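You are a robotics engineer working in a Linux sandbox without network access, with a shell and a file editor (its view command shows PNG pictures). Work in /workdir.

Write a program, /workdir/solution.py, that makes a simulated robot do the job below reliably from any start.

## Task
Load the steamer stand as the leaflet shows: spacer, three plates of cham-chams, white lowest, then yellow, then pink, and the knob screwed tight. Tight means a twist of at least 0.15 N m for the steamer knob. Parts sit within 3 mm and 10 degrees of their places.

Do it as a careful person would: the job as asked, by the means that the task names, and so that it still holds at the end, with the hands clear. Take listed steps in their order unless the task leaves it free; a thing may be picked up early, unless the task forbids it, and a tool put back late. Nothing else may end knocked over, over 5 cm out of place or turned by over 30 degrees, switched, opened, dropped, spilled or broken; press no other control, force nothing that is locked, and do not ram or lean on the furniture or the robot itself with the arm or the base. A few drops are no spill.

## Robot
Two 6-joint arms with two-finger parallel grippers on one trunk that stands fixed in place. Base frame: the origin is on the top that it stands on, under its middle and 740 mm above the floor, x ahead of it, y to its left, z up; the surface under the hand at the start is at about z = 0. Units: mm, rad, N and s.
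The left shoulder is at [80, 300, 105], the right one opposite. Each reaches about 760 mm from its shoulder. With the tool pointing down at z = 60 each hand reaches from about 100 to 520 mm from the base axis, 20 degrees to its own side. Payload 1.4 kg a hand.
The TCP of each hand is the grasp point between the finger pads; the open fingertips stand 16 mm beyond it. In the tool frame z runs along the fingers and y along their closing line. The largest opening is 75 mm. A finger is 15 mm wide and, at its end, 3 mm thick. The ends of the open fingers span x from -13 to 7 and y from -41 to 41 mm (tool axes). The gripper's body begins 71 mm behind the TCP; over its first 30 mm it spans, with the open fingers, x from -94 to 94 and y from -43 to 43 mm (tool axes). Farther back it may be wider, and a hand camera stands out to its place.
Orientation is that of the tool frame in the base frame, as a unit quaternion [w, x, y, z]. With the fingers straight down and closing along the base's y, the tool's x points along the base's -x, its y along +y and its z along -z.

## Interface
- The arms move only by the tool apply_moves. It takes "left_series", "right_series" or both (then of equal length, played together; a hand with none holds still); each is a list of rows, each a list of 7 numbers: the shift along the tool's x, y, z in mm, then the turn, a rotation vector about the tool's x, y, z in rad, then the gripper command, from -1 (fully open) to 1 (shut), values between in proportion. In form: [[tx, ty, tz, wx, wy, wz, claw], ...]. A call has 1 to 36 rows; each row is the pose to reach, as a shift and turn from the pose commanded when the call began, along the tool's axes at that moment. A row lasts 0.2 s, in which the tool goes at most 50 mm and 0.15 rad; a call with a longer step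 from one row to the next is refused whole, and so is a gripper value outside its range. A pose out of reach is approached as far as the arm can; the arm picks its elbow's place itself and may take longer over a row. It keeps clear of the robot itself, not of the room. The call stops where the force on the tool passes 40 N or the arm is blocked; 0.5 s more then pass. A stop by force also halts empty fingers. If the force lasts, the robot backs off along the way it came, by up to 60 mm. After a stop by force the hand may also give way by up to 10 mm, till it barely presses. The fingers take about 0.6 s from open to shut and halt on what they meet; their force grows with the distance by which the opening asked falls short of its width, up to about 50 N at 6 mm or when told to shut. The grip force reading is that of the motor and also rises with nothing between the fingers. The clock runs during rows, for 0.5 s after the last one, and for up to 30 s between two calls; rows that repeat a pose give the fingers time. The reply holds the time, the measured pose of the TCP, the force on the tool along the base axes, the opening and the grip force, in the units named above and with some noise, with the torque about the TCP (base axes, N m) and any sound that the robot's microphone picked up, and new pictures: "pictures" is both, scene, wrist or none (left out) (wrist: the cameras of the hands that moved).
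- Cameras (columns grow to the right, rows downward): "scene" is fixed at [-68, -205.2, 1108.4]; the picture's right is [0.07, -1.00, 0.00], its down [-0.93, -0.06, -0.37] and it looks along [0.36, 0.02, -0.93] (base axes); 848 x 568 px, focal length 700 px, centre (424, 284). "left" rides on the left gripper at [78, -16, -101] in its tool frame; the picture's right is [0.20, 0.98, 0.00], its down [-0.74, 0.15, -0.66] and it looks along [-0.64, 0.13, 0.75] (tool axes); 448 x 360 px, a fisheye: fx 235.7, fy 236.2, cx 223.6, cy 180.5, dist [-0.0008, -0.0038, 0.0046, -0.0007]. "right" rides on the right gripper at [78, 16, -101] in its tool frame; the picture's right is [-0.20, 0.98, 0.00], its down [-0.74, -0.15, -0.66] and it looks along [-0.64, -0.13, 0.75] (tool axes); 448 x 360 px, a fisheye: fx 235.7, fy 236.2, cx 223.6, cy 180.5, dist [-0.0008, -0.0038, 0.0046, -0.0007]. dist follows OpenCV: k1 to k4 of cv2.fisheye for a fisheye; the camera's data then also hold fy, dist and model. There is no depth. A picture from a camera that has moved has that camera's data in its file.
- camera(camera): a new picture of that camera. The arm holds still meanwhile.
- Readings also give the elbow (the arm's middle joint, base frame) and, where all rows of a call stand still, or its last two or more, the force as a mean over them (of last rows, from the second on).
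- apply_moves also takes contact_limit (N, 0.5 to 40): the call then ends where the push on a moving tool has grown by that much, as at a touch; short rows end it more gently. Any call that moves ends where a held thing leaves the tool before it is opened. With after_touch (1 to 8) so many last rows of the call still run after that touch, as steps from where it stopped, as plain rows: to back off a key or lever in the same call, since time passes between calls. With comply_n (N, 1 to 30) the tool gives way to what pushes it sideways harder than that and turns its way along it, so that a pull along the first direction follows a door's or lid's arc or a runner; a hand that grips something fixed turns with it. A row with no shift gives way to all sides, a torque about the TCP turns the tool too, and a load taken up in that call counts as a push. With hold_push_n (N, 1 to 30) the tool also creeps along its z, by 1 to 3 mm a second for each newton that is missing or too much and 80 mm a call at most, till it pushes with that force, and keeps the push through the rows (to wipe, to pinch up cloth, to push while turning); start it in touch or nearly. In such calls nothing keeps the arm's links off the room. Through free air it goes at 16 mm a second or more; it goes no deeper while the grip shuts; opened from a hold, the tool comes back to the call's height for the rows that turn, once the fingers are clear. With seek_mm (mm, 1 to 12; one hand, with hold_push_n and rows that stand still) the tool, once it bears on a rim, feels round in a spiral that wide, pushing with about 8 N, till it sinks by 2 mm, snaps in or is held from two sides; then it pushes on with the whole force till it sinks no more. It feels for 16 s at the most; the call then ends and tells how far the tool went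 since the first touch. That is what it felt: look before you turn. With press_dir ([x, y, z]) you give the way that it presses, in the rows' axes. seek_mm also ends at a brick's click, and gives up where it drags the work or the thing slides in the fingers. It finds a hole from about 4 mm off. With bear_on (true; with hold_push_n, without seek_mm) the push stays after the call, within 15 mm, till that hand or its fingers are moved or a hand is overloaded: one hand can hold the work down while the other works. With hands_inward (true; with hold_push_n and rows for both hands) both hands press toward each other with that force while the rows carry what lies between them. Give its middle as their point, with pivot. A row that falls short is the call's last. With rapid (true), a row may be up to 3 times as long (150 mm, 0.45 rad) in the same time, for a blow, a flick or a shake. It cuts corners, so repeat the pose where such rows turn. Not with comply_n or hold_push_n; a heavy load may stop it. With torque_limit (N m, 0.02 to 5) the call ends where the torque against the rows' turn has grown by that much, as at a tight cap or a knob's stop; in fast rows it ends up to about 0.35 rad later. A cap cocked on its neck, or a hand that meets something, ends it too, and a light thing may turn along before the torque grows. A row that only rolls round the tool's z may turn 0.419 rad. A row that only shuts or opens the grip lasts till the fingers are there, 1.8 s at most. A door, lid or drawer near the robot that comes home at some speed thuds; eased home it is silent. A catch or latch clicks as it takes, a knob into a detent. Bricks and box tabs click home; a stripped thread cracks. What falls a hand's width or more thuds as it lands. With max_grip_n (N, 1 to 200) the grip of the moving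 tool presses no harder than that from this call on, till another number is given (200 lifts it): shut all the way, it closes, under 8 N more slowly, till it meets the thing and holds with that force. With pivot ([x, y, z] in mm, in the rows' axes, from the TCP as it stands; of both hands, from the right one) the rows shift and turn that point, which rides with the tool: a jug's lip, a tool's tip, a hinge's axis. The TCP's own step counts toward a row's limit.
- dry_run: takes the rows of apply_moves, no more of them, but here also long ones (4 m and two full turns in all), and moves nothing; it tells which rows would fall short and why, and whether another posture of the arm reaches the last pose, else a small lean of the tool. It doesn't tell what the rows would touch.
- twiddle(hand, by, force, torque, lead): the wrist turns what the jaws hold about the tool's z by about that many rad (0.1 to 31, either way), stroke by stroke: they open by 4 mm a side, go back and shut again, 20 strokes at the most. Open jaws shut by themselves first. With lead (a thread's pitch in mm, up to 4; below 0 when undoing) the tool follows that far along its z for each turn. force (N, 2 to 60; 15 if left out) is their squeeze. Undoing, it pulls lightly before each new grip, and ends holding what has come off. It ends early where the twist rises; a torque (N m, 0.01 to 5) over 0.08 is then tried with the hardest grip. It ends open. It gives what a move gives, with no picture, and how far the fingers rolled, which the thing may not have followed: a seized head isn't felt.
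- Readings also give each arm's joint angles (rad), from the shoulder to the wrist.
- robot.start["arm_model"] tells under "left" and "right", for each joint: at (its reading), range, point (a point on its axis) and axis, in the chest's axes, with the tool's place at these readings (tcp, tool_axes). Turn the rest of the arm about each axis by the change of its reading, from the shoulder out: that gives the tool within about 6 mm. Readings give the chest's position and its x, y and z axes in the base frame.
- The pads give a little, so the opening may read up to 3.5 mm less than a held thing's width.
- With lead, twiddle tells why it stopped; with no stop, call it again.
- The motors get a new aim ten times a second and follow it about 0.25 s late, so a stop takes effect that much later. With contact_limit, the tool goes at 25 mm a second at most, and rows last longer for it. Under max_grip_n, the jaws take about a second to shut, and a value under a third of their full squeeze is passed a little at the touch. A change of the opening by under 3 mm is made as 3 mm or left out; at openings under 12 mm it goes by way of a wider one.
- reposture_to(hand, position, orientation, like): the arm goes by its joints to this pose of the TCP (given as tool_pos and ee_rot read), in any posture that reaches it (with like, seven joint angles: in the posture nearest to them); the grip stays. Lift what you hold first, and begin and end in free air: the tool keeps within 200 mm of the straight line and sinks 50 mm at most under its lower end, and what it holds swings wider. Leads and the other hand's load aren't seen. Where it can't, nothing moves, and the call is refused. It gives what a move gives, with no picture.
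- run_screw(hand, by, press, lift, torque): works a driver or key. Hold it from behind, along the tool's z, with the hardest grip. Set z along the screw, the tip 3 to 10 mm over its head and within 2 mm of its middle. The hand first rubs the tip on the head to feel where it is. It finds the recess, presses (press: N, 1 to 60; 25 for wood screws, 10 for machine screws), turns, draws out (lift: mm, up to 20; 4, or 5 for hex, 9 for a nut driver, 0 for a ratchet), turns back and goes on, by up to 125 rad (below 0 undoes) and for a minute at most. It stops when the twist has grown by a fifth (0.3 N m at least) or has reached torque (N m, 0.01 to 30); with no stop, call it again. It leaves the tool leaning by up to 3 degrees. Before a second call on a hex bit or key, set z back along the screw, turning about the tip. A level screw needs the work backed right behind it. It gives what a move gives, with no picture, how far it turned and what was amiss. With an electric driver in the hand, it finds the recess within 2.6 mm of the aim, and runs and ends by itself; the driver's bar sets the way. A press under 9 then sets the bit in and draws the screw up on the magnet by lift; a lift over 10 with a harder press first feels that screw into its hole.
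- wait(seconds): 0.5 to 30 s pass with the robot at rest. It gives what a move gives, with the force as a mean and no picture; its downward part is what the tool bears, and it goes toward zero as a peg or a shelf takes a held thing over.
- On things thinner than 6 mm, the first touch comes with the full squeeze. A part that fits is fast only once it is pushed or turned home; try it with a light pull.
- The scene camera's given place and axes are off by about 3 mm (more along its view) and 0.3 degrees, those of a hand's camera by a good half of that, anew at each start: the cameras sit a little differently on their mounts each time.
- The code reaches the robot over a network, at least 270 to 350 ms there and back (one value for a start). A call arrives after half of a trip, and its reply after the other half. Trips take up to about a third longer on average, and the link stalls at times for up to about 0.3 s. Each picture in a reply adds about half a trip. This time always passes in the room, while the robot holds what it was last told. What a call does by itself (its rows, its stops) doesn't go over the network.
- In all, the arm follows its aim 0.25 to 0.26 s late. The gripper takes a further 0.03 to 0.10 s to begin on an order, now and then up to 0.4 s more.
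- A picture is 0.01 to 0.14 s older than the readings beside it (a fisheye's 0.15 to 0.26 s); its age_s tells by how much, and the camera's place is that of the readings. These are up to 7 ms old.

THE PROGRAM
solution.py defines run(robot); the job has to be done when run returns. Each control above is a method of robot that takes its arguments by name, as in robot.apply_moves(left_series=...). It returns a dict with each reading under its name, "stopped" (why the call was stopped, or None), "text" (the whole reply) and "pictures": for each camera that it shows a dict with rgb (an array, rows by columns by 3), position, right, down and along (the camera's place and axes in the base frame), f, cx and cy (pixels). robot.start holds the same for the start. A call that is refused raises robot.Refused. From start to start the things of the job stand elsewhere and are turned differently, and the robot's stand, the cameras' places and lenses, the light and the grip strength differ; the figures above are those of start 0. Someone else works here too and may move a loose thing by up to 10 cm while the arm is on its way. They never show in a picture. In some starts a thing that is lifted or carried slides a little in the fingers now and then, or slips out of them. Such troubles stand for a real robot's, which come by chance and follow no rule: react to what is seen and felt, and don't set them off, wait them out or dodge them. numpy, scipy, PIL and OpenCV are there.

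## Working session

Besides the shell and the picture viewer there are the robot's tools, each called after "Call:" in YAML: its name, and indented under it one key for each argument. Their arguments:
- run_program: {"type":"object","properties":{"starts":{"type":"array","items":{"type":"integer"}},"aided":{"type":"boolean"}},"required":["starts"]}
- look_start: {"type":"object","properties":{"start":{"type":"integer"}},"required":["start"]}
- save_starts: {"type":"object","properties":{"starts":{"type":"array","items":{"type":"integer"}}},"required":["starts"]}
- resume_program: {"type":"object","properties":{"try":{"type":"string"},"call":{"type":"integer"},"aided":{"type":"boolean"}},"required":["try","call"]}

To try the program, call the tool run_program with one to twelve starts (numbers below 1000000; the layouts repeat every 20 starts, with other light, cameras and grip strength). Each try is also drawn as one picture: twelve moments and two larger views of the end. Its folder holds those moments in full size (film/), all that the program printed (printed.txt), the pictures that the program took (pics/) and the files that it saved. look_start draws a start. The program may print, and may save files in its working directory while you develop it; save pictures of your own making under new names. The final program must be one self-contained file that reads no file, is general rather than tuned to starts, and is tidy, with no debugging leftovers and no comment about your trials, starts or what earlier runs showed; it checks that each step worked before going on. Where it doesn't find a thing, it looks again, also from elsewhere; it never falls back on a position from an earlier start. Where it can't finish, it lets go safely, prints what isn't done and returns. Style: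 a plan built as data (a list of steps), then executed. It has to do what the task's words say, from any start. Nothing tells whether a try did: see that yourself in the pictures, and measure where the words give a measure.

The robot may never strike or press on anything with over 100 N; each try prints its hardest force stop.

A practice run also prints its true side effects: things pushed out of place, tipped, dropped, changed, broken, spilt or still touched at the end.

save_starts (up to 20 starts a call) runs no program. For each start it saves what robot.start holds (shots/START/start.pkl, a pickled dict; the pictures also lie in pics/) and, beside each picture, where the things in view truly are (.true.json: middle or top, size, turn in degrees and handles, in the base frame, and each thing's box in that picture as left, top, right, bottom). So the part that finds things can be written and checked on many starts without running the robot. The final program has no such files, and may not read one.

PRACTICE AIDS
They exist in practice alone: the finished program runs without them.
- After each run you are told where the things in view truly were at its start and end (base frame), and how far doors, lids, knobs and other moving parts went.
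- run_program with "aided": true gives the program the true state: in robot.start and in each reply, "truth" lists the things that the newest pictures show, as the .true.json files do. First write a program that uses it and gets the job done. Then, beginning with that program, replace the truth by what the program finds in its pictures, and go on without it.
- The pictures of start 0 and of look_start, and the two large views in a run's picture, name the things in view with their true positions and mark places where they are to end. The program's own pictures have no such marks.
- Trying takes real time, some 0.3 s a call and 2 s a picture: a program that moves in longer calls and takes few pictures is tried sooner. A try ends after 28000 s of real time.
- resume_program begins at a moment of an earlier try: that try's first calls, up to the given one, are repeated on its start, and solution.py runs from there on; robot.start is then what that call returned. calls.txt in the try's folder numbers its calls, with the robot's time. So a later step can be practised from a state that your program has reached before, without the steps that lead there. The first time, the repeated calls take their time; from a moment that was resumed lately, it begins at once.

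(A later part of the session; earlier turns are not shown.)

```bash
cd /workdir/dev; cat src/b_room.py; cat off.py; cat dbg.py d1.py build.py
```

```text
# ---------------------------------------------------------------- the things and the room

PLATE_RIM, PLATE_TOP, POCKET_FLOOR, POCKET_OUT, HUB_HEIGHT = 80.0, 10.2, 3.2, 46.0, 40.0
BASE_RIM, SPACER_SEAT, ROD_TOP, STUD_TOP = 60.0, 11.0, 152.0, 168.0
SLEEVE_RADIUS, SPACER_HEIGHT, BORE_HALF = 9.0, 24.0, 4.2
KNOB_RADIUS, KNOB_HEIGHT = 16.0, 32.0
SWEET_HALVES = np.array([23.0, 12.0, 10.0])
BOARD_HALF, BOARD_TOP = 120.0, 12.0

# The ways a cham-cham can lie, as rolls about its length, and the height of its middle in each.
ROLLS, ROLL_HEIGHTS = rad([0, 47, -47, 90]), np.array([10.0, 11.7, 11.7, 12.0])

# Each kind as cylinders (radius, bottom, top) about its own z; a cham-cham is a capsule about its x.
CYLINDERS = {
    "stand": [(BASE_RIM, 0, 9), (5.7, 0, STUD_TOP)],
    "plate": [(PLATE_RIM, 0, PLATE_TOP), (SLEEVE_RADIUS, 0, HUB_HEIGHT)],
    "spacer": [(SLEEVE_RADIUS, 0, SPACER_HEIGHT)],
    "knob": [(KNOB_RADIUS, 0, KNOB_HEIGHT)],
    "stack": [(PLATE_RIM, 33, 140), (KNOB_RADIUS, 0, 190)],
    "toppled spacer": [(14, 0, 19)],
    "toppled knob": [(24, 0, KNOB_HEIGHT)],
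    "upturned knob": [(KNOB_RADIUS, 0, KNOB_HEIGHT)],
}

# The ways a spacer or knob can lie, each a kind of its own: which part it is, and how far its axis leans toward x.
LIES = {"spacer": ("spacer", 0.0), "toppled spacer": ("spacer", QUARTER),
        "knob": ("knob", 0.0), "toppled knob": ("knob", rad(72)), "upturned knob": ("knob", math.pi)}
PIECES = {"spacer": ["spacer"], "knob": ["knob", "neck"]}


def turned(*rings):
    """Points on a round part, from rings of (radius, height)."""
    return np.vstack([circle(radius, height, 36)[0] for radius, height in rings])


def sweet_cloud():
    """Points on a cham-cham, a blunt ellipsoid."""
    along, around = grid(np.linspace(-QUARTER, QUARTER, 29), np.arange(28) * math.pi / 14).T
    way = np.c_[np.sin(along), np.cos(along) * np.cos(around), np.cos(along) * np.sin(around)]
    return way / norm(np.c_[way[:, 0], norm(way[:, 1:], 2.3, axis=1)], 2.5, axis=1)[:, None] * SWEET_HALVES


CLOUDS = {
    "sweet": sweet_cloud(),
    "spacer": turned((SLEEVE_RADIUS, 0), (SLEEVE_RADIUS, SPACER_HEIGHT)),
    "knob": turned((13, 16), (15.6, 18.5), (15.6, 29), (13, KNOB_HEIGHT)),
    "neck": turned((9.8, 0), (9.8, 16)),
}
POCKETS = upright(POCKET_OUT * flat(QUARTER * np.arange(4)) + (POCKET_FLOOR + SWEET_HALVES[2]) * UP, QUARTER * np.arange(4))


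def leaning(part, lean):
    """The pose of a spacer or knob that touches the table at this lean, with its thickest piece over the origin."""
    clouds = [CLOUDS[piece] for piece in PIECES[part]]
    T = pose((0, 0, 0), spin(1, lean)) @ pose(-clouds[0].mean(0))
    return shifted(T, -carry(T, np.vstack(clouds))[:, 2].min() * UP)


class Landmark:
    """A place where something rests for a while; sightings of it also calibrate the arms."""

    def __init__(self, T, height=0.0, doubt=0.2):
        self.place, self.height, self.doubt = np.array([*T[:2, 3], height, yaw_of(T)]), height, doubt

    @property
    def T(self):
        return upright(self.place[:3], self.place[3])


class Thing:
    """It rests at its `mark`, or is held, or sits at its `seat` in the stand's frame (`seats`: as measured)."""

    def __init__(self, kind, T, colour=None):
        self.kind, self.colour, self.T = kind, colour, T
        self.mark, self.seat, self.seats, self.stops, self.hues, self.plain_sights = None, None, [], [], [], 0
        self.bed, self.plate, self.askew, self.votes = 0.0, None, False, np.zeros(len(ROLLS))

    def __str__(self):
        return f"{self.colour} cham-cham" if self.colour else self.kind

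    @property
    def at(self):
        return self.T[:3, 3]

    @property
    def part(self):
        return LIES[self.kind][0] if self.kind in LIES else self.kind

    @property
    def fallen(self):
        return self.kind != self.part

    @property
    def size(self):
        return 24.0 if self.kind == "sweet" else CYLINDERS[self.kind][0][0]

    @property
    def stacked(self):
        return self.seat is not None

    @property
    def roll(self):
        return 0.0 if self.askew else ROLLS[self.votes.argmax()]

    @property
    def roll_is_sure(self):
        return np.diff(np.sort(self.votes))[-1] >= 12

    def distance(self, points):
        x, y, z = np.moveaxis(carry(inverse(self.T), points), -1, 0)
        if self.kind == "sweet":
            return np.sqrt(np.maximum(np.abs(x) - 11, 0)**2 + y**2 + (1.15 * z)**2) - 12
        if self.kind == "board":
            return outside(outside(np.abs(x) - BOARD_HALF, np.abs(y) - BOARD_HALF), z - BOARD_TOP + 4)
        out = np.hypot(x, y)
        return np.min([outside(out - r, np.maximum(low - z, z - high)) for r, low, high in CYLINDERS[self.kind]], 0)

    def parts(self):
        """The convex clouds of points that make it up."""
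        if self.kind == "sweet":
            return [carry(self.T, CLOUDS["sweet"][::5])]
        return [carry(self.T, turned((r, low), (r, high))) for r, low, high in CYLINDERS.get(self.kind, ())]

    def spheres(self):
        if self.kind == "sweet":
            return np.array([(x, 0, 0, 11) for x in (-12, 0, 12)], float)
        r, low, high = CYLINDERS[self.kind][-1]
        core = [(0, 0, z, r + 1) for z in np.arange(low + r, high, r)]
        r, low, high = CYLINDERS[self.kind][0]
        disc = [(*(out * flat(a))[:2], high / 2, 7) for out in np.arange(r - 6, 20, -18)
                for a in np.linspace(0, 2 * math.pi, int(out / 2.5), endpoint=False)]
        return np.array(core + disc, float)


class Room:
    """What the arms must keep clear of: the things, the walls, low clutter and upright cards."""

    CELL, CLUTTER, FAR = 4.0, 50.0, 505.0
    SPOTS = grid(np.arange(-100, 800, CELL), np.arange(-900, 1000, CELL), [0]).reshape(225, 475, 3)

    def __init__(self):
        self.things, self.arms, self.found_at = [], [], []
        self.left_wall, self.back_wall = 420.0, 740.0
        by_a_foot = np.min([gap(self.SPOTS, foot) for foot in FOOT.values()], 0) < 130
        self.heights = np.where(by_a_foot, 0, STUD_TOP + 4)
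        self.to_cards = self.FAR - self.SPOTS[..., 0]

    def all(self, kind, colour=None):
        return [t for t in self.things if t.part == kind and colour in (None, t.colour)]

    def one(self, kind):
        return next(iter(self.all(kind)), None)

    def loose(self, kind=None, colour=None):
        return [t for t in self.things if t.kind not in ("stand", "board") and t.mark
                and kind in (None, t.kind) and colour in (None, t.colour)]

    def stacked(self, kind, colour=None):
        return [t for t in self.all(kind, colour) if t.stacked]

    @property
    def top(self):
        return max(self.stacked("plate"), key=lambda plate: plate.seat[2, 3], default=None)

    @property
    def next_seat(self):
        """The height at which the next part will sit on the rod."""
        return SPACER_SEAT + SPACER_HEIGHT * len(self.stacked("spacer")) + HUB_HEIGHT * len(self.stacked("plate"))

    def off_board(self, points):
        """How far outside the board's edge the points lie."""
        if not (board := self.one("board")):
            return np.full(np.shape(points)[:-1], 999.0)
        return outside(*np.moveaxis(np.abs(carry(inverse(board.T), points))[..., :2] - BOARD_HALF, -1, 0))

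    def lay(self, thing):
        """Work out what a resting thing lies on, and so how high it is."""
        off = self.off_board(carry(thing.T, [(0, 0, 0), (-12, 0, 0), (12, 0, 0)]))
        thing.bed = BOARD_TOP * (off[0] < -4)
        thing.askew = thing.kind == "sweet" and off[0] >= -4 and off.min() < 17
        height = thing.bed + (ROLL_HEIGHTS[thing.votes.argmax()] if thing.kind == "sweet" else 0)
        thing.mark.height, thing.mark.doubt = (13.0, 3.0) if thing.askew else (height, 0.5 if thing.kind == "sweet" else 0.2)
        if thing.plate:
            pockets = carry(thing.plate.T, POCKETS[:, :3, 3])
            thing.askew, sunk = True, gap(pockets, thing.at).min() < 6
            thing.mark.height, thing.mark.doubt = (pockets[0, 2], 1.0) if sunk else (pockets[0, 2] + 6, 3.0)

    def put(self, thing, T, plate=None):
        thing.T, thing.seat, thing.mark, thing.plate = T, None, Landmark(T, T[2, 3]), plate
        self.lay(thing)

    def stack(self, thing, seat):
        thing.T, thing.seat, thing.mark = self.one("stand").T @ seat, seat, None

    def move_stand(self, T):
        self.one("stand").mark = Landmark(T)
        self.update()

    def update(self):
        """Bring each thing to where its landmark, or the stand's, now is."""
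        for thing in sorted(self.things, key=lambda thing: thing.stacked):
            if thing.mark:
                thing.T = thing.mark.T
                self.lay(thing)
            elif thing.stacked:
                thing.T = self.one("stand").T @ thing.seat

    def cells(self, points):
        index = np.round((points - self.SPOTS[0, 0]) / self.CELL).astype(int)
        return tuple(np.clip(index[..., k], 0, self.SPOTS.shape[k] - 1) for k in (0, 1))

    def clearance(self, points, radii, skip=(), floor=0.0):
        """The least gap between each set of spheres and the room. The cards lean back."""
        x, y, z = np.moveaxis(points, -1, 0)
        ground = self.heights[self.cells(points)]
        cards = np.maximum(self.to_cards[self.cells(points - z[..., None] * (0.2, 0, 0))], z - 280)
        free = np.min([z - floor, self.left_wall - y, self.back_wall - x, np.hypot(x, y) - 55,
                       np.where(ground > 0, z - ground, 99), cards], 0)
        low, high = points.reshape(-1, 3).min(0), points.reshape(-1, 3).max(0)
        for thing in self.things:
            reach = 80 + {"board": 170, "stand": 170, "stack": 190, "plate": 80}.get(thing.kind, 32)
            if thing not in skip and (thing.at > low - reach).all() and (thing.at < high + reach).all():
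                free = np.minimum(free, thing.distance(points))
        return (free - radii).min(-1)
# offline helpers: rebuild views from a views.pkl
exec(open('/workdir/dev/core.py').read()); exec(open('/workdir/dev/dbg.py').read())
class FakeArm(Arm):
    def __init__(s,r,errors=None):
        s.side=r['side']; s.errors=(r['errors'] if errors is None else errors).copy(); s.told_eye=r['told_eye']; s.opening=r['opening']; s._state=r['state']; s.held=None; s.first_motors=r.get('first')
    @property
    def state(s): return s._state
def records(run): return pickle.load(open('/workdir/runs/%s/views.pkl'%run,'rb'))
def load(run,final=True,only=None):
    V=records(run); E={r['side']:r['errors'] for r in V}; out=[]
    for i,r in enumerate(V):
        if only is not None and i not in only: out.append(None); continue
        v=View(r['pic'],FakeArm(r,E[r['side']] if final else None)); v.rec=r; v.tag=r['tag']; out.append(v)
    return out
def replay(run):
    V=records(run); room=Room(); A={}
    for r in V:
        if r['side'] not in A: A[r['side']]=FakeArm(r,USUAL)
    room.arms=list(A.values()); eyes=Eyes(room)
    def views():
        for r in V:
            a=A[r['side']]; a._state=r['state']; a.opening=r['opening']; v=View(r['pic'],a); v.rec=r; v.tag=r['tag']; yield v
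    return room,eyes,views()
def all_truth(V):
    T={}
    for r in V:
        for t in r['truth'] or []: T[(t['name'],tuple(t['centre']))]=t
    return list(T.values())
def crop(v,uv,h=32,k=6,g=.8,marks=(),label=''):
    x,y=np.round(uv).astype(int); im=cv2.copyMakeBorder(v.lens['rgb'],h+200,h+200,h+200,h+200,0)[y+200:y+200+2*h,x+200:x+200+2*h]
    im=cv2.resize((255*(im/255.)**g).astype('uint8'),None,fx=k,fy=k,interpolation=cv2.INTER_CUBIC)[...,::-1].copy()
    for P,c in marks:
        for p in P: cv2.circle(im,tuple(np.round((p-(x-h,y-h)+.5)*k*8).astype(int)),10,c,-1,cv2.LINE_AA,3)
    im=im[::-1,::-1].copy(); cv2.putText(im,label,(3,14),0,.45,(0,255,255),1); return im
def sheet(ims,cols,name='a'):
    ims=[cv2.resize(i,ims[0].shape[1::-1]) for i in ims]
    while len(ims)%cols: ims.append(0*ims[0])
    cv2.imwrite('/workdir/dev/v/%s.png'%name,np.vstack([np.hstack(ims[i:i+cols]) for i in range(0,len(ims),cols)]))
import sys
def compare(room,AT):
    out=[]
    for t in room.things:
        if t.kind=='board': out.append('board %s %.0f'%(t.at[:2].round(),np.degrees(yaw_of(t.T)))); continue
        m=[x for x in AT if (x['name'] in KIND or 'cham' in x['name']) and from_truth(x).kind==t.kind and from_truth(x).colour==t.colour and gap(x['centre'],t.at)<25]
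        if not m: out.append('%s@%s?'%(t,t.at[:2].round())); continue
        x=from_truth(m[0]); d=t.at-x.at; tilt=m[0].get('tilt',0); dy=np.degrees(wrap(yaw_of(t.T)-yaw_of(x.T),math.pi if t.kind=='sweet' else QUARTER))*(t.kind not in('knob','stand'))
        if norm(d)>2.5 or abs(dy)>4 or t.kind=='sweet' and (tilt%180 or t.askew or t.roll or not t.roll_is_sure):
            out.append('%s d%s y%.0f'%(t,d.round(),dy)+(' tilt%d %s'%(tilt,'askew' if t.askew else (t.votes-t.votes.max()).round()) if t.kind=='sweet' else ''))
    return out
def load_room(run):
    d=pickle.load(open('/workdir/runs/%s/room.pkl'%run,'rb')); room=Room(); room.heights,room.to_cards,room.left_wall=d['heights'],d['to_cards'],d['wall']
    for k,c,T,v in d['things']:
        t=Thing(k,T,c); t.votes=v; room.things.append(t)
    for t in room.things:
        if t.kind!='board': room.put(t,t.T)
    return room,d
def state(run,name):
    return Loader(open('/workdir/runs/%s/%s.pkl'%(run,name if isinstance(name,str) else 'state%d'%name),'rb')).load()
def hb(arm,T): return 'h%.0f t%.0f b%.0f'%(np.degrees(wrap(math.atan2(-T[0,1],T[1,1])-bearing(arm,T[:3,3]))),np.degrees(math.asin(-T[2,0])),np.degrees(math.asin(T[2,1])))
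def upgrade(job):
    job.eyes.anywhere=getattr(job.eyes,'anywhere',True)
    for t in job.room.things: t.plate=getattr(t,'plate',None); t.hues=getattr(t,'hues',[])
    for a in job.room.arms: a.barred=[]
    return job
def upgrade(job):
    job.eyes.gone=getattr(job.eyes,'gone',[])
    for a in job.room.arms: a.barred=getattr(a,'barred',[])
    return job
Thing.stops=[]
import pickle,time
np.set_printoptions(suppress=True,precision=2,linewidth=200)
VIEWS=[]; TAG=['']
def keep(v,tag,**kw):
    a=v.arm; VIEWS.append(dict(tag=tag,pic=v.lens,side=a.side,state=v.state,opening=a.opening,errors=a.errors.copy(),told_eye=a.told_eye,truth=a.reply.get('truth'),first=a.first_motors,time=a.reply['time'],
        held=a.held and (a.held.kind,a.held.colour,a.hold),things=[(t.kind,t.colour,t.T.copy(),t.seat) for t in a.room.things],**kw)); return v
_look=Arm.look
def _keeping(self):
    import sys; f=sys._getframe(1); names=[]
    while f and len(names)<2:
        if f.f_code.co_name not in ('look','look_from','tour','sweep','<lambda>','<listcomp>'): names.append(f.f_code.co_name)
        f=f.f_back
    return keep(_look(self),TAG[0] or '/'.join(names))
Arm.look=_keeping
def dump(): pickle.dump(VIEWS,open('views.pkl','wb'))
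def extra(r): return [x for x in r['text'].split('\n') if not x.startswith(('left_','right_','chest','time','left joints','right joints','truth','pictures'))]
def say(a,tag,T=None):
    r=a.reply; print('%-10s'%tag,'t%.0f'%r['time'],'at',a.T[:3,3],'' if T is None else difference(a.T,T)*[1,1,1,57,57,57],'F',r.get(a.side+'_mean force',r[a.side+'_wrist_force']),'Tz',r[a.side+'_ft_torque'][2],'op',a.opening,r[a.side+'_gripper_force'],*extra(r))
KIND={'steamer stand':('stand',84),'spacer sleeve':('spacer',12),'steamer plate':('plate',20),'steamer knob':('knob',16)}
def from_truth(t):
    k,h=KIND.get(t['name'],('sweet',0)); return Thing(k,upright(np.array(t['centre'])-h*UP,rad(t['yaw'])),t['name'].split()[0] if k=='sweet' else None)
def truth(a,name,near=None):
    return [(t['centre'],t['yaw'],t.get('tilt')) for t in a.reply.get('truth',[]) if name in t['name'] and (near is None or gap(t['centre'],near)<70)]
class Saver(pickle.Pickler):
    def persistent_id(s,o): return o.__name__ if isinstance(o,type) and globals().get(o.__name__) is o and o.__module__==Room.__module__ else None
class Loader(pickle.Unpickler):
    def persistent_load(s,n): return globals()[n]
import sys,functools,builtins,io,traceback
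RESUME=None; STOP=None; ONCE=[1]
LOG=open('log.txt','w')
def log(*a): builtins.print(*a,file=LOG,flush=True)
JOB=[]
def print(*a):
    builtins.print(*a); log('!!',JOB and stamp(JOB[0]),*a)
    if JOB: save(JOB[0],'fail%d.pkl'%JOB[0].room.arms[0].robot.n)
class Counting:
    def __init__(s,r,n=0): s.r=r; s.n=n; s.start=r.start; s.Refused=r.Refused; s.time=0
    def __getattr__(s,k):
        f=getattr(s.r,k)
        def g(**kw):
            s.n+=1; r=f(**kw); s.time=r.get('time',0)
            if r.get('stopped') or any(w in r['text'] for w in('sound','heard','out of reach')): log('   [%d]'%s.n,*[x[:260] for x in extra(r)])
            return r
        return g
def near_truth(a,thing,p=None):
    p=thing.at if p is None else p; c=[t for t in a.reply.get('truth',[]) if (t['name'] in KIND or 'cham' in t['name']) and from_truth(t).kind==thing.kind and from_truth(t).colour==thing.colour]
    if not c: return ''
    t=min(c,key=lambda t:norm(from_truth(t).at-p)); return 'TRUE %s y%d t%d'%(from_truth(t).at,t['yaw'],t.get('tilt',0))
def describe(m):
    T=m.goal@m.grasp; P=m.thing.T@m.grasp; f=lambda T:'h%.0f t%.0f b%.0f'%(np.degrees(wrap(math.atan2(-T[0,1],T[1,1])-bearing(m.arm,T[:3,3]))),np.degrees(math.asin(-T[2,0])),np.degrees(math.asin(T[2,1])))
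    return '%s %s%s at %s %s %s -> %s %s w%d cost %.1f%s'%(m.arm.side,m.thing,' askew'*bool(m.thing.askew),m.thing.at.round(),(m.thing.votes-m.thing.votes.max()).round() if m.thing.kind=='sweet' else '',f(P),m.goal[:3,3].round(),f(T),m.width,m.cost,' RELAY'*m.relay)
def hook(cls,name,before=None,after=None):
    f=getattr(cls,name)
    @functools.wraps(f)
    def g(s,*a,**k):
        x=before and before(s,*a); r=f(s,*a,**k); after and after(s,x,r,*a); return r
    setattr(cls,name,g)
def stamp(s): r=s.room.arms[0].robot; return '[%d v%d t%d]'%(r.n,len(VIEWS),r.time)
hook(Hands,'take',lambda s,m:log(stamp(s),'take',describe(m)),lambda s,x,r,m:log('   opening',m.arm.opening,m.arm.reply[m.arm.side+'_gripper_force']))
hook(Hands,'inspect',lambda s,a:a.hold.copy(),lambda s,h,r,a:log('   v%d in hand'%(len(VIEWS)-1),(difference(a.hold,h)*[1,1,1,57,57,57]).round(1),a.opening,'est',(a.T@a.hold)[:3,3].round(),near_truth(a,a.held)))
hook(Hands,'come_down',None,lambda s,x,r,a,T:log('   down',r.round(1)))
hook(Hands,'put_aside',None,lambda s,x,r,m:log('   v%d put'%(len(VIEWS)-1),m.thing.at.round(1),m.thing.votes.round(),near_truth(m.arm,m.thing)))
hook(Hands,'carry_stand',lambda s,a,T,d:log(stamp(s),'carry stand',a.side,s.stand.at.round(),d.round()))
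hook(Hands,'sight_stack',None,lambda s,x,r,a:log(stamp(s),'stack',s.stand.at.round(1),'y%.0f'%np.degrees(yaw_of(s.stand.T)),near_truth(a,s.room.top or s.stand)))
_h=Job.height
def _height(a): z=_h(a); log('   height %.1f yaw %.0f'%(z,np.degrees(yaw_of(a.T@a.hold)))); return z
Job.height=staticmethod(_height)
hook(Scout,'confirm',lambda s,t:log(stamp(s),'confirm',t,t.at.round()),lambda s,x,r,t:r or log('   refuted'))
hook(Hands,'tow',lambda s,p,a,T,d:log(stamp(s),'tow',p.at.round(),d.round()))
def _watch(s,x,r,a):
    k=s.room.one('knob'); left=np.degrees((k.seat[2,3]-s.room.next_seat)/PITCH+TIGHTENING_TURN)
    if left<400 or r[1]!=(k.seat[2,3]>157.5) and abs(k.seat[2,3]-157.5)>1.5: log('   v%d left %.0f pink %.0f'%(len(VIEWS)-1,left,np.degrees(r[0])),r[1],near_truth(a,s.room.top))
hook(Job,'watch_knob',None,_watch)
hook(Planner,'strokes',None,lambda s,x,r,k:log('   strokes',r[0].side,'tilt %.0f'%np.degrees(math.asin(-r[1][2,0])),np.degrees(r[2:]).round()))
def save(job,name):
    R=job.room.arms[0].robot; keep_=[(a,a.reply,getattr(a,'cut_short',None)) for a in job.room.arms]; views=getattr(job,'views',[]); job.views=[]
    for a in job.room.arms: a.robot=None; a.reply={k:v for k,v in a.reply.items() if k!='pictures'}; a.cut_short=None
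    try:
        with open(name,'wb') as f: Saver(f).dump(job)
    finally:
        job.views=views
        for a,r,c in keep_: a.robot,a.reply,a.cut_short=R,r,c
def pocket_truth(job,every):
    T=VIEWS[-1]['truth'] or []; P=[t for t in T if 'plate' in t['name'] and gap(t['centre'],job.stand.at)<30]
    for p in sorted(P,key=lambda t:-t['centre'][2])[:3 if every else 1]:
        F=inverse(from_truth(p).T); out=[]
        for t in T:
            if 'cham' in t['name'] and gap(t['centre'],p['centre'])<90 and abs(t['centre'][2]-p['centre'][2])<20:
                X=F@from_truth(t).T; k=gap(POCKETS[:,:3,3],X[:3,3]).argmin(); D=inverse(POCKETS[k])@X; bad='BAD'*bool(norm(D[:2,3])>2.7 or abs(wrap(t.get('tilt',0),180))>8)
                if every: out.append('%s%d:%d,%d%s'%(t['name'][0],k,*D[:2,3].round(),bad))
                else: log('   pocket',k,D[:3,3].round(1),'y%.0f t%d'%(np.degrees(wrap(yaw_of(D),math.pi)),t.get('tilt',0)),bad)
        if every: log('   final',*out)
def run(robot):
    robot=Counting(robot); first=0
    if RESUME:
        folder,first,robot.n=RESUME[:3]; job=Loader(open('/workdir/runs/%s/%s.pkl'%(folder,'fail%d'%robot.n if RESUME[3:] else 'state%d'%first),'rb')).load()
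        for a in job.room.arms: a.robot=robot
        for t in job.room.things: t.plain_sights=getattr(t,"plain_sights",2)
        job.room.found_at=getattr(job.room,'found_at',[t.at for t in job.room.things])
    else:
        room=Room(); room.arms=[Arm(robot,side,room) for side in FOOT]; job=Job(room,Eyes(room))
    JOB.append(job)
    for a in job.room.arms: a.barred=getattr(a,'barred',[])
    job.eyes.gone=getattr(job.eyes,"gone",[])
    try:
        if RESUME and RESUME[3:]: PLAN[first]=PLAN[first]._replace(action=(lambda f:lambda job,*a:(ONCE and ONCE.pop() and job.recover(),f(job,*a)))(PLAN[first].action))
        for k,step in list(enumerate(PLAN))[first:STOP]:
            log('==',k,stamp(job),step.what); save(job,'state%d.pkl'%k); perform(job,step,(Setback,robot.Refused))
            if 'lay' in step.what or 'screw' in step.what: pocket_truth(job,'screw' in step.what)
        log('== end',stamp(job),'cpu',round(time.process_time()),'MB',__import__('resource').getrusage(0).ru_maxrss>>10); save(job,'state%d.pkl'%(k+1))
    except Stuck as e: print('STUCK',e)
    except Exception: print(traceback.format_exc()[-900:])
    finally: dump()
import glob,sys
src=''.join(open(f).read() for f in sorted(glob.glob('/workdir/dev/src/*.py')))
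open('/workdir/dev/core.py','w').write(src)
open('/workdir/solution.py','w').write(src+''.join('\n'+(open('/workdir/dev/'+f).read() if f.endswith('.py') else f+'\n') for f in sys.argv[1:]))
```

```bash
cd /workdir/dev; cat src/c_arm.py
```

```text
# ---------------------------------------------------------------- an arm

# How an arm differs from its readings: joint zeros, shift and tilt of its foot, shift and turn of its
# camera, and the flex per N m of the four joints that bear weight. What is usual, and how far it strays.
ZERO, FOOT_SHIFT, FOOT_TILT, EYE_SHIFT, EYE_TURN, FLEX = (
    slice(a, b) for a, b in ((0, 6), (6, 9), (9, 11), (11, 14), (14, 17), (17, 21)))
USUAL = np.r_[np.zeros(6), 0, 0, -2, rad([0, -0.9]), np.zeros(6), rad([0.065, 0.1, 0.3, 0.5])]
STRAY = np.r_[rad([0.7, 0.7, 0.9, 3, 2, 4]), 15, 10, 6, rad([0.3, 0.4]), 1.5, 1.5, 1.5, rad([0.15] * 3),
              rad([0.02, 0.06, 0.12, 0.2])]
SWING_PLAY, WRIST_PLAY, DEAD_BAND = rad(0.125), rad(0.07), rad(0.45)
MASS, SMALL_MASS = {"plate": 0.1, "stand": 0.3}, 0.02
WIDEST, TRAVEL_FLOOR, TRAVEL_GAP = 75.0, 36.0, 10.0
FOLDED = rad([0, -38, -5, 78, 0, 0])
JOINT_REACH = np.array([400, 350, 300, 200, 170, 110.0])
STIFFNESS = np.array([80, 80, 80, 10, 10, 10.0])
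FRICTION, FRICTION_PER_TORQUE, LEAD_GAIN = rad([0.28, 0.12, 0.08, 0.14, 0.16, 0.16]), rad(0.025), 2.5


def camera_of(picture):
    u, _, vt = np.linalg.svd(np.array([picture["right"], picture["down"], picture["along"]], float).T)
    return pose(picture["position"], u @ vt)


def eased(count):
    """Shares of a way that start and end gently."""
    t = np.arange(1, count + 1) / count
    return t - 0.12 * np.sin(2 * math.pi * t)


class Arm:
    """Moves one arm. Poses and joint angles are the true ones, as far as the calibration knows them."""

    def __init__(self, robot, side, room):
        self.robot, self.side, self.room = robot, side, room
        self.errors = USUAL.copy()
        self.held, self.hold = None, None
        self.width, self.squeeze = WIDEST, 200
        self.rng = np.random.default_rng(0)
        self.note(robot.start)
        self.aim, self.swing = self.read, self.motors[0]
        self.first_motors, self.parked, self.barred, self.hindrance = self.motors, False, [], None
        self.told_eye = inverse(self.read) @ camera_of(robot.start["pictures"][side])

    # -- from readings to the truth and back

    def note(self, reply):
        w, x, y, z = reply[f"{self.side}_ee_rot"]
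        self.reply, self.opening = reply, reply[f"{self.side}_opening"]
        self.read = pose(reply[f"{self.side}_tool_pos"], Rotation.from_quat([x, y, z, w]).as_matrix())
        self.motors = joints_for(pose(FOOT[self.side]), self.read)

    @property
    def foot(self):
        return pose(FOOT[self.side] + self.errors[FOOT_SHIFT], rot([*self.errors[FOOT_TILT], 0]))

    @property
    def eye(self):
        return nudged(self.told_eye, np.r_[self.errors[EYE_SHIFT], self.errors[EYE_TURN]])

    @property
    def load(self):
        return MASS.get(self.held.kind, SMALL_MASS) if self.held else 0.0

    @property
    def state(self):
        return self.motors, np.clip(self.swing - self.motors[0], -SWING_PLAY, SWING_PLAY), self.load

    def give(self, q, load):
        """By how much the links lie beyond the motors' readings, and the torques that cause it."""
        torques = gravity_torques(q, load)
        give = np.zeros_like(q) + self.errors[ZERO]
        give[..., 1:5] += self.errors[FLEX] * torques[..., 1:5]
        give[..., 3:5] += WRIST_PLAY * np.tanh(torques[..., 3:5] / 0.05)
        return give, torques

    def joints(self, motors, slack, load):
        give, torques = self.give(motors + self.errors[ZERO], load)
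        return motors + give + np.multiply.outer(slack, np.eye(6)[0]), torques

    @property
    def q(self):
        return self.joints(*self.state)[0]

    @property
    def T(self):
        return chain(self.foot, self.q)[0]

    def reach(self, T):
        return joints_for(self.foot, T)

    def leeway(self, q):
        """How far the joints are from their limits; negative where they can't get there."""
        zero = self.errors[ZERO]
        least = np.minimum(q - LOWEST - np.maximum(zero, 0), HIGHEST + np.minimum(zero + 0.02, zero) - q)
        return np.nan_to_num(np.minimum(least, HIGHEST + 0.03 - q).min(-1), nan=-1.0)

    # -- keeping clear

    def clearance(self, q, opening=None, skip=(), floor=0.0, cargo=None):
        """The least gap to the room, -99 where out of reach. Gaps to what the robot forbids itself count less."""
        q, opening = np.atleast_2d(q), opening or self.width or self.opening
        free, valid = np.full(len(q), -99.0), self.leeway(q) > 0
        if not valid.any():
            return free
        spheres = hand_spheres(self.side, opening)
        if cargo:
            shape = cargo[0].spheres()
            spheres = np.vstack([spheres, np.c_[carry(cargo[1], shape[:, :3]), shape[:, 3]]])
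        points, radii, _ = arm_spheres(self.foot, q[valid], spheres)
        own = self.own_clearance(q[valid], spheres)
        free[valid] = np.minimum(self.room.clearance(points, radii, (*skip, self.held), floor),
                                 np.where(own > 1, 2 + own / 4, own - 1))
        return free

    def own_clearance(self, q, spheres):
        """How far the arm is from where the robot, going by its readings, stops to keep clear of itself."""
        other = next(side for side in FOOT if side != self.side)
        points, radii, places = arm_spheres(pose(FOOT[self.side]), q - self.errors[ZERO], spheres)
        hand, sizes, large = points[:, :len(spheres)], spheres[:, 3] - 12 * (spheres[:, 0] > 25), radii > 12
        gaps = [from_segment(hand, places[:, 1:2], places[:, 2:3]) - sizes - 45, from_foot(hand, self.side) - sizes - 5,
                from_foot(points, other) - radii - 35]
        gaps += [norm(points[:, large] - centre, axis=-1) - radii[large] - size - 20
                 for centre, size in zip(*arm_spheres(pose(FOOT[other]), FOLDED, hand_spheres(other, WIDEST))[:2]) if size > 16]
        gaps += [norm((q[:, None] - refused) * JOINT_REACH, axis=-1) - 30 for refused in self.barred]
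        return np.hstack(gaps).min(1)

    def travel_clearance(self, q):
        return self.clearance(q, floor=TRAVEL_FLOOR, cargo=self.held and (self.held, self.hold))

    def route(self, goal):
        """Joint angles to pass through on a clear way to the goal (a lazy road map)."""
        start = self.q
        start = np.where(self.leeway(start) > 0, start, self.inside(start))
        ends = self.travel_clearance(np.array([start, goal]))
        for count in (0, 120, 400):
            share = np.clip(self.rng.uniform(-0.8, 1.8, (count, 1)) + self.rng.normal(0, 0.25, (count, 6)), 0, 1)
            lift = self.rng.random((count, 1)) * (self.rng.random((count, 6)) * [1, -0.9, -0.9, 1, 0, 0]
                                                  - [0.5, 0, -0.2, 0.5, 0, 0])
            nodes = self.inside(start + share * (goal - start) + lift * (1 + count / 400))
            nodes = np.vstack([start, goal, nodes[self.travel_clearance(nodes) > TRAVEL_GAP + 3]])
            lengths = norm((nodes[:, None] - nodes) * JOINT_REACH, axis=-1) + 30
            passed = set()
            for _ in range(300):
                before = dijkstra(lengths, indices=1, return_predecessors=True)[1]
                if before[0] < 0:
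                    break
                way = [0]
                while way[-1] != 1:
                    way.append(before[way[-1]])
                for a, b in zip(way, way[1:]):
                    if (a, b) not in passed:
                        t = np.linspace(0, 1, 2 + int(lengths[a, b] / 12))
                        q = nodes[a] + t[:, None] * (nodes[b] - nodes[a])
                        from_ends = norm((q[:, None] - nodes[:2]) * JOINT_REACH, axis=-1)
                        needed = np.minimum((ends - 1.5 + 0.1 * from_ends).min(1), TRAVEL_GAP)
                        if (self.travel_clearance(q) < needed).any():
                            lengths[a, b] = lengths[b, a] = 0
                            break
                        passed.add((a, b))
                else:
                    return nodes[way]
        raise Setback(f"no clear way for the {self.side} arm")

    def inside(self, q):
        zero = self.errors[ZERO]
        return np.clip(q, LOWEST + np.maximum(zero, 0) + 0.005, HIGHEST + np.minimum(zero, 0.03) - 0.005)

    # -- moving

    def send(self, path, push=0.0, **options):
        """Play true joint angles, a row each, pushing down with `push` N. Tells whether they were played out.
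        The command leads each joint by what friction and play take up."""
        path = np.array(path)
        give, torques = self.give(path, self.load)
        bands = FRICTION + FRICTION_PER_TORQUE * np.abs(torques)
        lead, leads = -self.state[1] * np.eye(6)[0], []
        for step, band in zip(np.diff(path, axis=0, prepend=self.q[None]), bands):
            lead = np.clip(lead + LEAD_GAIN * step, -band, band)
            leads.append(lead)
        tools, places, axes = chain(self.foot, path)
        flex = levers(tools[:, :3, 3], places, axes) * (np.reshape(push, (-1, 1)) - 9.81 * self.load) / STIFFNESS
        return self.send_aims(chain(pose(FOOT[self.side]), path - give + leads + flex)[0], **options)

    def send_aims(self, aims, **options):
        steps, last, self.parked = [], self.aim, False
        for aim in aims:
            step = difference(aim, last)
            count = 1 + int(max(norm(step[:3]) / 48, norm(step[3:]) / 0.145))
            steps += [nudged(last, step * (k + 1) / count) for k in range(count)]
            last = aim
        for first in range(0, len(steps), 36):
            part = np.array(steps[first:first + 36])
            claw = np.full(len(part), max(1 - 2 * self.width / WIDEST, -1))
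            rows = np.c_[difference(inverse(self.aim) @ part, np.eye(4)), claw].tolist()
            reply = self.robot.apply_moves(**{f"{self.side}_series": rows}, max_grip_n=self.squeeze, **options)
            self.note(reply)
            self.aim = part[-1]
            if reply["stopped"] or "out of reach" in reply["text"]:
                self.hindrance = reply["stopped"] or "the robot would not go there"
                self.take_stock()
                self.barred += [self.q] * (not reply["stopped"])
                return False
            for swing in joints_for(pose(FOOT[self.side]), part)[:, 0]:
                self.swing = np.clip(self.swing, swing - SWING_PLAY - DEAD_BAND, swing + SWING_PLAY + DEAD_BAND)
            self.swing = self.motors[0] + self.state[1]
        return True

    def take_stock(self):
        """Make the commanded pose, from which all rows count, exactly the one where the hand is read."""
        self.aim, side = self.read, self.side
        with contextlib.suppress(self.robot.Refused):
            self.note(self.robot.reposture_to(hand=side, position=self.reply[f"{side}_tool_pos"],
                                              orientation=self.reply[f"{side}_ee_rot"]))
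        self.swing = self.motors[0] + self.state[1]

    def travel(self, T):
        self.travel_to(self.reach(T))

    def travel_to(self, goal):
        """Go to these joint angles; where the robot refuses one way, by another."""
        for _ in range(4):
            if self.leeway(goal) < 0 or any(norm((goal - q) * JOINT_REACH) < 30 for q in self.barred):
                raise Setback(f"a pose is out of the {self.side} arm's reach")
            way, path, refusals = self.route(goal), [], len(self.barred)
            for a, b in zip(way, way[1:]):
                tools = chain(self.foot, a + np.linspace(0, 1, 9)[:, None] * (b - a))[0]
                steps = norm(difference(tools[1:], tools[:-1]).reshape(-1, 2, 3), axis=2) / (27, 0.082)
                path += list(a + eased(2 + int(8 * steps.max()))[:, None] * (b - a))
            if self.send(path):
                return
            if len(self.barred) == refusals:
                break
        raise self.held_up()

    def held_up(self):
        return Setback(f"the {self.side} arm did not get through: {self.hindrance}")

    def park(self):
        if not self.parked:
            self.travel_to(FOLDED)
            self.take_stock()
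            self.parked = True

    def line(self, start, end, step):
        change = difference(end, start)
        count = 1 + int(max(norm(change[:3]), norm(change[3:]) * 150) / step)
        return self.reach(nudged(start, change * eased(count)[:, None]))

    def slide(self, T, step=8.0, start=None, **options):
        """Go straight to T, by about `step` mm a row."""
        path = self.line(self.T if start is None else start, T, step)
        if np.isnan(path).any():
            raise Setback(f"a straight move is out of the {self.side} arm's reach")
        return self.send(path, **options)

    def settle(self, T, within, tries):
        """Nudge the hand until it is truly at T. Returns the shift that is left."""
        goal = aim = self.reach(T)
        for _ in range(tries):
            aim = aim + 0.15 * (goal - self.q)
            if np.isnan(goal).any() or norm(difference(T, self.T) * [1, 1, 0.6, 30, 30, 20]) < within or not self.send([aim]):
                break
        return difference(T, self.T)[:3]

    def grip(self, width, squeeze=None, rows=2):
        """Set the opening (mm); with 0 the fingers shut on what is there with `squeeze` N."""
        self.width, self.squeeze = width, squeeze or self.squeeze
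        self.send_aims([self.aim] * rows)
        return self.opening

    def look(self):
        self.send_aims([self.aim], pictures="wrist")
        picture = self.reply["pictures"][self.side]
        axes = camera_of(picture)[:3, :3] @ self.told_eye[:3, :3].T
        self.motors = joints_for(pose(FOOT[self.side]), pose(self.read[:3, 3], axes))
        if self.held:
            self.held.T = self.T @ self.hold
        return View(picture, self)


# ---------------------------------------------------------------- calibration

Sighting = namedtuple("Sighting", "arm state mark seen weight height period")


class Calibration:
    """Fits both arms' errors and the landmarks' places to all sightings so far."""

    def __init__(self, arms):
        self.arms, self.sightings = arms, []

    def add(self, view, mark, T, spread, height, period):
        """`view` showed something at T, with that covariance, which sits `height` above the landmark."""
        spread = spread + np.diag(np.r_[0.3, 0.3, 0.3, rad([0.15, 0.15, 0.15])]**2)
        weight = np.linalg.cholesky(np.linalg.inv(spread)).T
        self.sightings.append(Sighting(view.arm, view.state, mark, inverse(view.T) @ T, weight, height, period))

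    @staticmethod
    def slopes(arm, states, seen=None):
        """Where poses in the arm's camera (else its tool) lie, and how that changes with each error."""
        q, torques = arm.joints(*map(np.array, zip(*states)))
        tool, places, axes = chain(arm.foot, q)
        T = tool if seen is None else tool @ arm.eye @ seen

        def turning(about, points):
            moved = np.cross(about, T[:, None, :3, 3] - points)
            return np.swapaxes(np.concatenate(np.broadcast_arrays(moved, about), -1), 1, 2)

        J = np.zeros((len(q), 6, len(USUAL)))
        J[..., ZERO] = turning(axes, places)
        J[..., FLEX] = J[..., 1:5] * torques[:, None, 1:5]
        J[:, :3, FOOT_SHIFT] = np.eye(3)
        J[..., FOOT_TILT] = turning(np.eye(3)[:2], places[:, :1])
        if seen is not None:
            J[:, :3, EYE_SHIFT] = tool[:, :3, :3]
            J[..., EYE_TURN] = turning(np.swapaxes(tool[:, :3, :3], 1, 2), (tool @ arm.eye)[:, None, :3, 3])
        return T, J

    def priors(self, arm):
        """Errors are near the usual, and small in the tool's place where the arm began."""
        T, J = self.slopes(arm, [(arm.first_motors, 0.0, 0.0)])
        off = T[0, :3, 3] - chain(pose(FOOT[arm.side]), arm.first_motors)[0][:3, 3]
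        return np.r_[(arm.errors - USUAL) / STRAY, off / 2.5], np.vstack([np.diag(1 / STRAY), J[0, :3] / 2.5])

    def misses(self, arm, sightings, tolerance):
        """The weighted misses of an arm's sightings, and their slopes by its errors and the landmark's place."""
        _, states, marks, seen, weight, heights, periods = zip(*sightings)
        T, J = self.slopes(arm, states, np.array(seen))
        places = np.array([mark.place for mark in marks])
        yaws = yaw_of(T) - wrap(yaw_of(T) - places[:, 3], np.array(periods))
        miss = np.array(weight) @ difference(T, upright(places[:, :3] + np.outer(heights, UP), yaws))[..., None]
        trust = 1 / np.sqrt(1 + (norm(miss, axis=1, keepdims=True) / tolerance)**2)
        J = np.concatenate([J, np.tile(-np.eye(6)[:, [0, 1, 2, 5]], (len(J), 1, 1))], -1)
        return trust * miss, trust * np.array(weight) @ J

    def solve(self, tolerances=(30, 4, 4)):
        n, marks = len(USUAL), list(dict.fromkeys(sighting.mark for sighting in self.sightings))
        column = {arm: np.arange(n) + n * k for k, arm in enumerate(self.arms)}
        column |= {mark: np.arange(4) + n * len(self.arms) + 4 * k for k, mark in enumerate(marks)}
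        size = n * len(self.arms) + 4 * len(marks)
        for tolerance in tolerances:
            normal, pull = 1e-6 * np.eye(size), np.zeros(size)
            for mark in marks:
                k = column[mark][2]
                normal[k, k], pull[k] = mark.doubt**-2, (mark.height - mark.place[2]) / mark.doubt**2
            for arm in self.arms:
                miss, J = self.priors(arm)
                normal[np.ix_(column[arm], column[arm])] += J.T @ J
                pull[column[arm]] -= J.T @ miss
                if sightings := [sighting for sighting in self.sightings if sighting.arm is arm]:
                    miss, J = self.misses(arm, sightings, tolerance)
                    columns = np.array([np.r_[column[arm], column[sighting.mark]] for sighting in sightings])
                    np.add.at(normal, (columns[:, :, None], columns[:, None]), np.swapaxes(J, 1, 2) @ J)
                    np.add.at(pull, columns, -(J * miss).sum(1))
            step = np.linalg.solve(normal, pull)
            for arm in self.arms:
                arm.errors += step[column[arm]]
            for mark in marks:
                mark.place += step[column[mark]]
```

```bash
cd /workdir/runs; ls | tail -30; tail -25 057_start22/log.txt; tail -30 057_start22/calls.txt; cd ../dev; cat x8.py x9.py x10.py | head -120
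```

```text
053_start135
053_start136
053_start137
053_start138
053_start139
053_start140
054_start11
054_start3
054_start4
054_start5
054_start8
054_start9
055_start11
055_start19
055_start3
055_start4
055_start5
055_start9
056_start23
056_start25
056_start28
056_start31
056_start39
056_start59
057_start22
057_start29
057_start39
057_start59
057_start79
057_start99
   pocket 0 [ 0.5  1.4 -0.2] y0 t0 
   pocket 3 [-1.2  0.4 -0.2] y-1 t0 
   pocket 2 [ 0.1  0.1 -0.2] y1 t0 
== 9 [540 v102 t1194] set the knob on the stud
[540 v102 t1194] take left knob at [239.  77.   0.]  h51 t50 b0 -> [349.  71. 150.] h9 t50 b0 w32 cost 0.9
   down [0. 0. 0.]
   opening 30.6 26.2
   v103 in hand [-0.  -0.   0.6  0.5  1.2 -1. ] 30.6 est [239.  77.  44.] 
[553 v106 t1225] stack [349.4  70.7   0.1] y-30 TRUE [349.  72. 115.] y-120 t0
   v106 in hand [-0.1  0.1  0.4 -0.7  1.6  0.2] 30.6 est [350.  70. 190.] 
   height 160.7 yaw -29
== 10 [564 v107 t1245] screw the knob tight
   strokes left tilt 46 [-55.  55.]
[568 v109 t1253] stack [349.4  70.7   0.2] y-30 TRUE [349.  72. 115.] y-120 t0
   down [-0.3 -0.3  0.2]
   v126 left 336 pink -35 False TRUE [349.  71. 115.] y-127 t1
   v127 left 226 pink -35 False TRUE [349.  71. 115.] y-127 t1
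   v128 left 116 pink -35 False TRUE [349.  71. 115.] y-127 t1
   v129 left 85 pink -36 False TRUE [349.  71. 115.] y-127 t1
   v130 left -24 pink 23 False TRUE [355.  73. 115.] y-158 t0
   final p0:7,-3BAD p3:7,3BAD p2:8,2BAD
   final y3:-7,4BAD y0:-4,-4BAD y2:-7,-3BAD y1:-8,0BAD
   final w0:-1,1 w1:0,0 w2:0,1 w3:-2,0
== 11 [695 v131 t1670] take the hands away
== end [697 v131 t1675] cpu 75 MB 230
668 1587.6 s apply_moves
669 1594.8 s apply_moves
670 1595.9 s apply_moves
671 1597.3 s apply_moves
672 1599.2 s apply_moves
673 1606.1 s apply_moves
674 1607.7 s apply_moves
675 1614.6 s apply_moves
676 1615.7 s apply_moves
677 1617.1 s apply_moves
678 1618.9 s apply_moves
679 1625.6 s apply_moves
680 1627.2 s apply_moves
681 1634.3 s apply_moves
682 1635.4 s apply_moves
683 1636.9 s apply_moves
684 1638.8 s apply_moves
685 1642.4 s apply_moves
686 1644.1 s apply_moves
687 1647.7 s apply_moves
688 1648.7 s apply_moves
689 1650.1 s apply_moves
690 1652.0 s apply_moves
691 1658.7 s apply_moves
692 1660.3 s apply_moves
693 1667.2 s apply_moves
694 1668.3 s apply_moves
695 1670.7 s apply_moves
696 1674.6 s apply_moves
697 1675.6 s reposture_to
def run(robot):
    room=Room(); room.arms=[Arm(robot,side,room) for side in FOOT]; L,R=room.arms
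    for a in room.arms: a.errors=a.errors*0
    rng=np.random.default_rng(1); out=[]
    def rows(a,Ts): return np.c_[difference(inverse(a.aim)@np.array(Ts),np.eye(4)),-np.ones(len(Ts))].tolist()
    t0=time.time()
    while len(out)<260:
        a=L; sw=rng.uniform(-2.2,1.5); r=rng.uniform(30,200); z=rng.uniform(15,200)
        T=pose(FOOT[a.side]*(1,1,0)+r*flat(sw)+z*UP,hand_axes(sw+rng.uniform(-2.2,2.2),rad(rng.uniform(-40,45))))
        far=shifted(T,(330-r)*flat(sw)); path=nudged(far,difference(T,far)*np.linspace(0,1,24)[:,None])
        q=joints_for(pose(FOOT[a.side]),path); ok=a.leeway(q)>0.03
        n=np.argmin(np.r_[ok,False])
        if n<12: continue
        q0=a.motors; pre=chain(pose(FOOT[a.side]),q0+np.linspace(0,1,9)[1:-1,None]*(q[0]-q0))[0]
        Ts=np.concatenate([pre,path[:n]])
        try: r=robot.dry_run(left_series=rows(a,Ts))
        except robot.Refused as e: print(e); continue
        out.append((Ts,r['text']))
    pickle.dump(out,open('probe.pkl','wb')); print(time.time()-t0)
    for T,t in out[:4]: print(t[:500])
def run(robot):
    robot=Counting(robot,151); job=Loader(open('/workdir/runs/027_start23/state4.pkl','rb')).load(); room=job.room
    for a in room.arms: a.robot=robot; a.barred=[]; a.parked=False
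    G=GRASPS['sweet']; bank=np.degrees(np.arcsin(G.poses[:,2,1])).round()
    trials={'white':[(3.5,8),(5,8)],'yellow':[(5,0),(6,0),(7,0)],'pink':[(9,0),(14,0)]}
    for c,L in trials.items():
        for t,(f,b) in zip([t for t in room.loose('sweet',c) if not t.askew],L):
            a=room.arms[1]; cost=job.planner.picks(a,t,G)+100*(np.abs(bank)!=b); R=[]
            T=t.T@G.poses[cost.argmin()]; job.use(a); a.width=LOOKING; job.look_from(a,backed_off(T,RISE)); T=t.T@G.poses[cost.argmin()]
            a.grip(34); job.come_down(a,T)
            for i in range(7):
                a.grip(0,f,9); R.append('%.1f/%.1f'%(a.opening,a.reply[a.side+'_gripper_force'])); a.grip(33+i*.4,200,3)
            a.slide(backed_off(T,RISE)); builtins.print(c,t.at.round(),f,b,*R)
def run(robot):
    robot=Counting(robot,71); job=Loader(open('/workdir/runs/032_start21/state1.pkl','rb')).load(); room=job.room
    for a in room.arms: a.robot=robot
    for t in room.things: t.plate=None; t.hues=[]
    job.eyes.anywhere=False
    L,R=room.arms; out=[]; t0=time.time()
    things=[Thing('spacer',upright((145,312,0))),Thing('spacer',upright((130,242,0)))]
    for a,home in ((L,pose((290,300,120),hand_axes(0,0))),(R,pose((200,120,150),hand_axes(rad(80),rad(35))))):
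        job.use(a); a.width=40; a.travel(home)
        for th in things:
            G=GRASPS['spacer']; T0=th.T@G.poses; ok=np.isfinite(strain(a,T0)); n=0
            for k in np.flatnonzero(ok):
                if a is L and (k//12)%2: continue
                for lift in (0,45):
                    T=backed_off(T0[k],lift); q=a.reach(T); give,_=a.give(q,0); aim=chain(pose(FOOT[a.side]),q-give)[0]
                    mid=backed_off(aim,60); mid[:3,3]+=unit((aim[:3,3]-FOOT['left'])*(1,1,0))*70
                    rows=np.c_[difference(inverse(a.aim)@np.array([mid,aim]),np.eye(4)),[1-2*34/75]*2].tolist()
                    try: txt=robot.r.dry_run(**{a.side+'_series':rows})['text']
                    except robot.Refused as e: txt='REFUSED %s'%e
                    out.append((a.side,th.at,k,lift,aim,txt)); n+=1
                    if not ('every row' in txt or 'another' in txt): break
            builtins.print(a.side,th.at,n,round(time.time()-t0))
    pickle.dump(out,open('probe.pkl','wb'))
```

```bash
cd /workdir/runs; for d in 05[0-7]_* 04[4-9]_*; do if [ -f $d/log.txt ] && grep -q "strokes" $d/log.txt; then echo "$d $(grep strokes $d/log.txt | tail -1) | $(grep ' left .* pink' $d/log.txt | tail -3 | awk '{printf "L%s p%s; ", $3,$5}') | $(grep final $d/log.txt | tr -d '\n' | sed 's/final//g' | tr -s ' ')"; fi; done
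```

```text
050_start106    strokes left tilt 46 [-55.  55.] | L118 p-7; L86 p-7; L-23 p-38;  |  p2:-1,1 p1:1,0 p0:0,0 y0:0,-1 y2:1,0 y3:-1,1 y1:0,0 w1:0,0 w0:1,0 w3:0,0 w2:-1,1
051_start123    strokes left tilt 46 [-55.  55.] | L113 p-1; L86 p-1; L-23 p-37;  |  p2:-1,0 p3:0,2 p0:1,1 y2:0,-2 y3:0,1 y0:1,-2 y1:2,-1 w0:0,-1 w2:-1,1 w3:0,2 w1:-1,-1
051_start124    strokes right tilt 46 [-55.  55.] | L115 p6; L85 p6; L-23 p-32;  |  p0:-1,0 p1:1,0 p3:1,0 y3:0,0 y0:1,3BAD y2:0,0 y1:2,-1 w3:0,1 w2:0,1 w0:1,0 w1:1,1
051_start125    strokes left tilt 46 [-55.  55.] | L117 p-1; L85 p-1; L-23 p-42;  |  p0:1,0 p1:0,0 p3:0,1 y0:0,0 y2:0,1 y3:-1,0 y1:0,0 w3:1,0 w1:-1,0 w2:0,1 w0:0,1
051_start128    strokes left tilt 46 [-55.  55.] | L115 p9; L85 p8; L-23 p-28;  |  p3:1,0 p0:-1,1 p1:1,-1 p2:1,0 y0:-3,1BAD y1:0,0 y2:1,0 y3:1,-1 w0:0,1 w3:1,-1 w1:0,1
051_start129    strokes left tilt 46 [-55.  55.] | L114 p-4; L85 p-4; L-24 p-40;  |  p3:2,2BAD p0:0,0 p1:-1,0 y1:-1,-1 y0:1,0 y2:-1,0 y3:0,1 w2:1,0 w0:-1,0 w3:0,1 w1:0,0
051_start130    strokes left tilt 46 [-55.  55.] | L112 p-2; L85 p-2; L-23 p-41;  |  p3:-1,0 p1:2,-1 p0:0,0 y3:-1,0 y0:1,0 y2:1,0 y1:-1,0 w3:-1,0 w2:1,2 w0:0,0 w1:0,0
051_start131    strokes left tilt 46 [-55.  55.] | L116 p0; L85 p-0; L-23 p-36;  |  p2:0,-1 p3:-1,-1 p0:1,1 y1:0,0 y0:1,-1 y3:1,-1 y2:0,0 w1:0,0 w2:0,-1 w0:0,-1 w3:0,0
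057_start22    strokes left tilt 46 [-55.  55.] | L116 p-35; L85 p-36; L-24 p23;  |  p0:7,-3BAD p3:7,3BAD p2:8,2BAD y3:-7,4BAD y0:-4,-4BAD y2:-7,-3BAD y1:-8,0BAD w0:-1,1 w1:0,0 w2:0,1 w3:-2,0
057_start39    strokes left tilt 46 [-55.  55.] | L110 p5; L85 p5; L-24 p-31;  |  p1:0,0 p0:-1,0 p2:2,0 y1:0,0 y3:0,2 y0:1,1 y2:-1,0 w1:1,1 w2:0,0 w3:0,-1 w0:0,1
057_start79    strokes left tilt 46 [-55.  55.] | L118 p5; L85 p5; L-23 p-32;  |  p1:1,0 p0:0,0 p2:0,0 y1:1,0 y3:0,0 y0:1,1 y2:1,1 w1:2,0 w2:0,-4BAD w3:2,2 w0:2,1
057_start99    strokes left tilt 46 [-55.  55.] | L112 p6; L85 p6; L-23 p-30;  |  p1:0,2 p0:0,0 p2:0,-1 y1:-1,1 y3:1,0 y0:1,0 y2:1,0 w1:1,1 w2:0,-1 w3:-2,1 w0:0,0
044_start88    strokes left tilt 46 [-55.  55.] |  | 
045_start88    strokes left tilt 46 [-55.  55.] |  | 
046_start88    strokes left tilt 46 [-55.  55.] |  | 
047_start88    strokes left tilt 46 [-55.  55.] | L117 p7; L85 p7; L-23 p-27;  |  p3:1,0 p0:-2,-2 p2:-1,1 p1:0,0 y3:0,-2 y2:1,0 w3:-1,-1 w2:1,0
```

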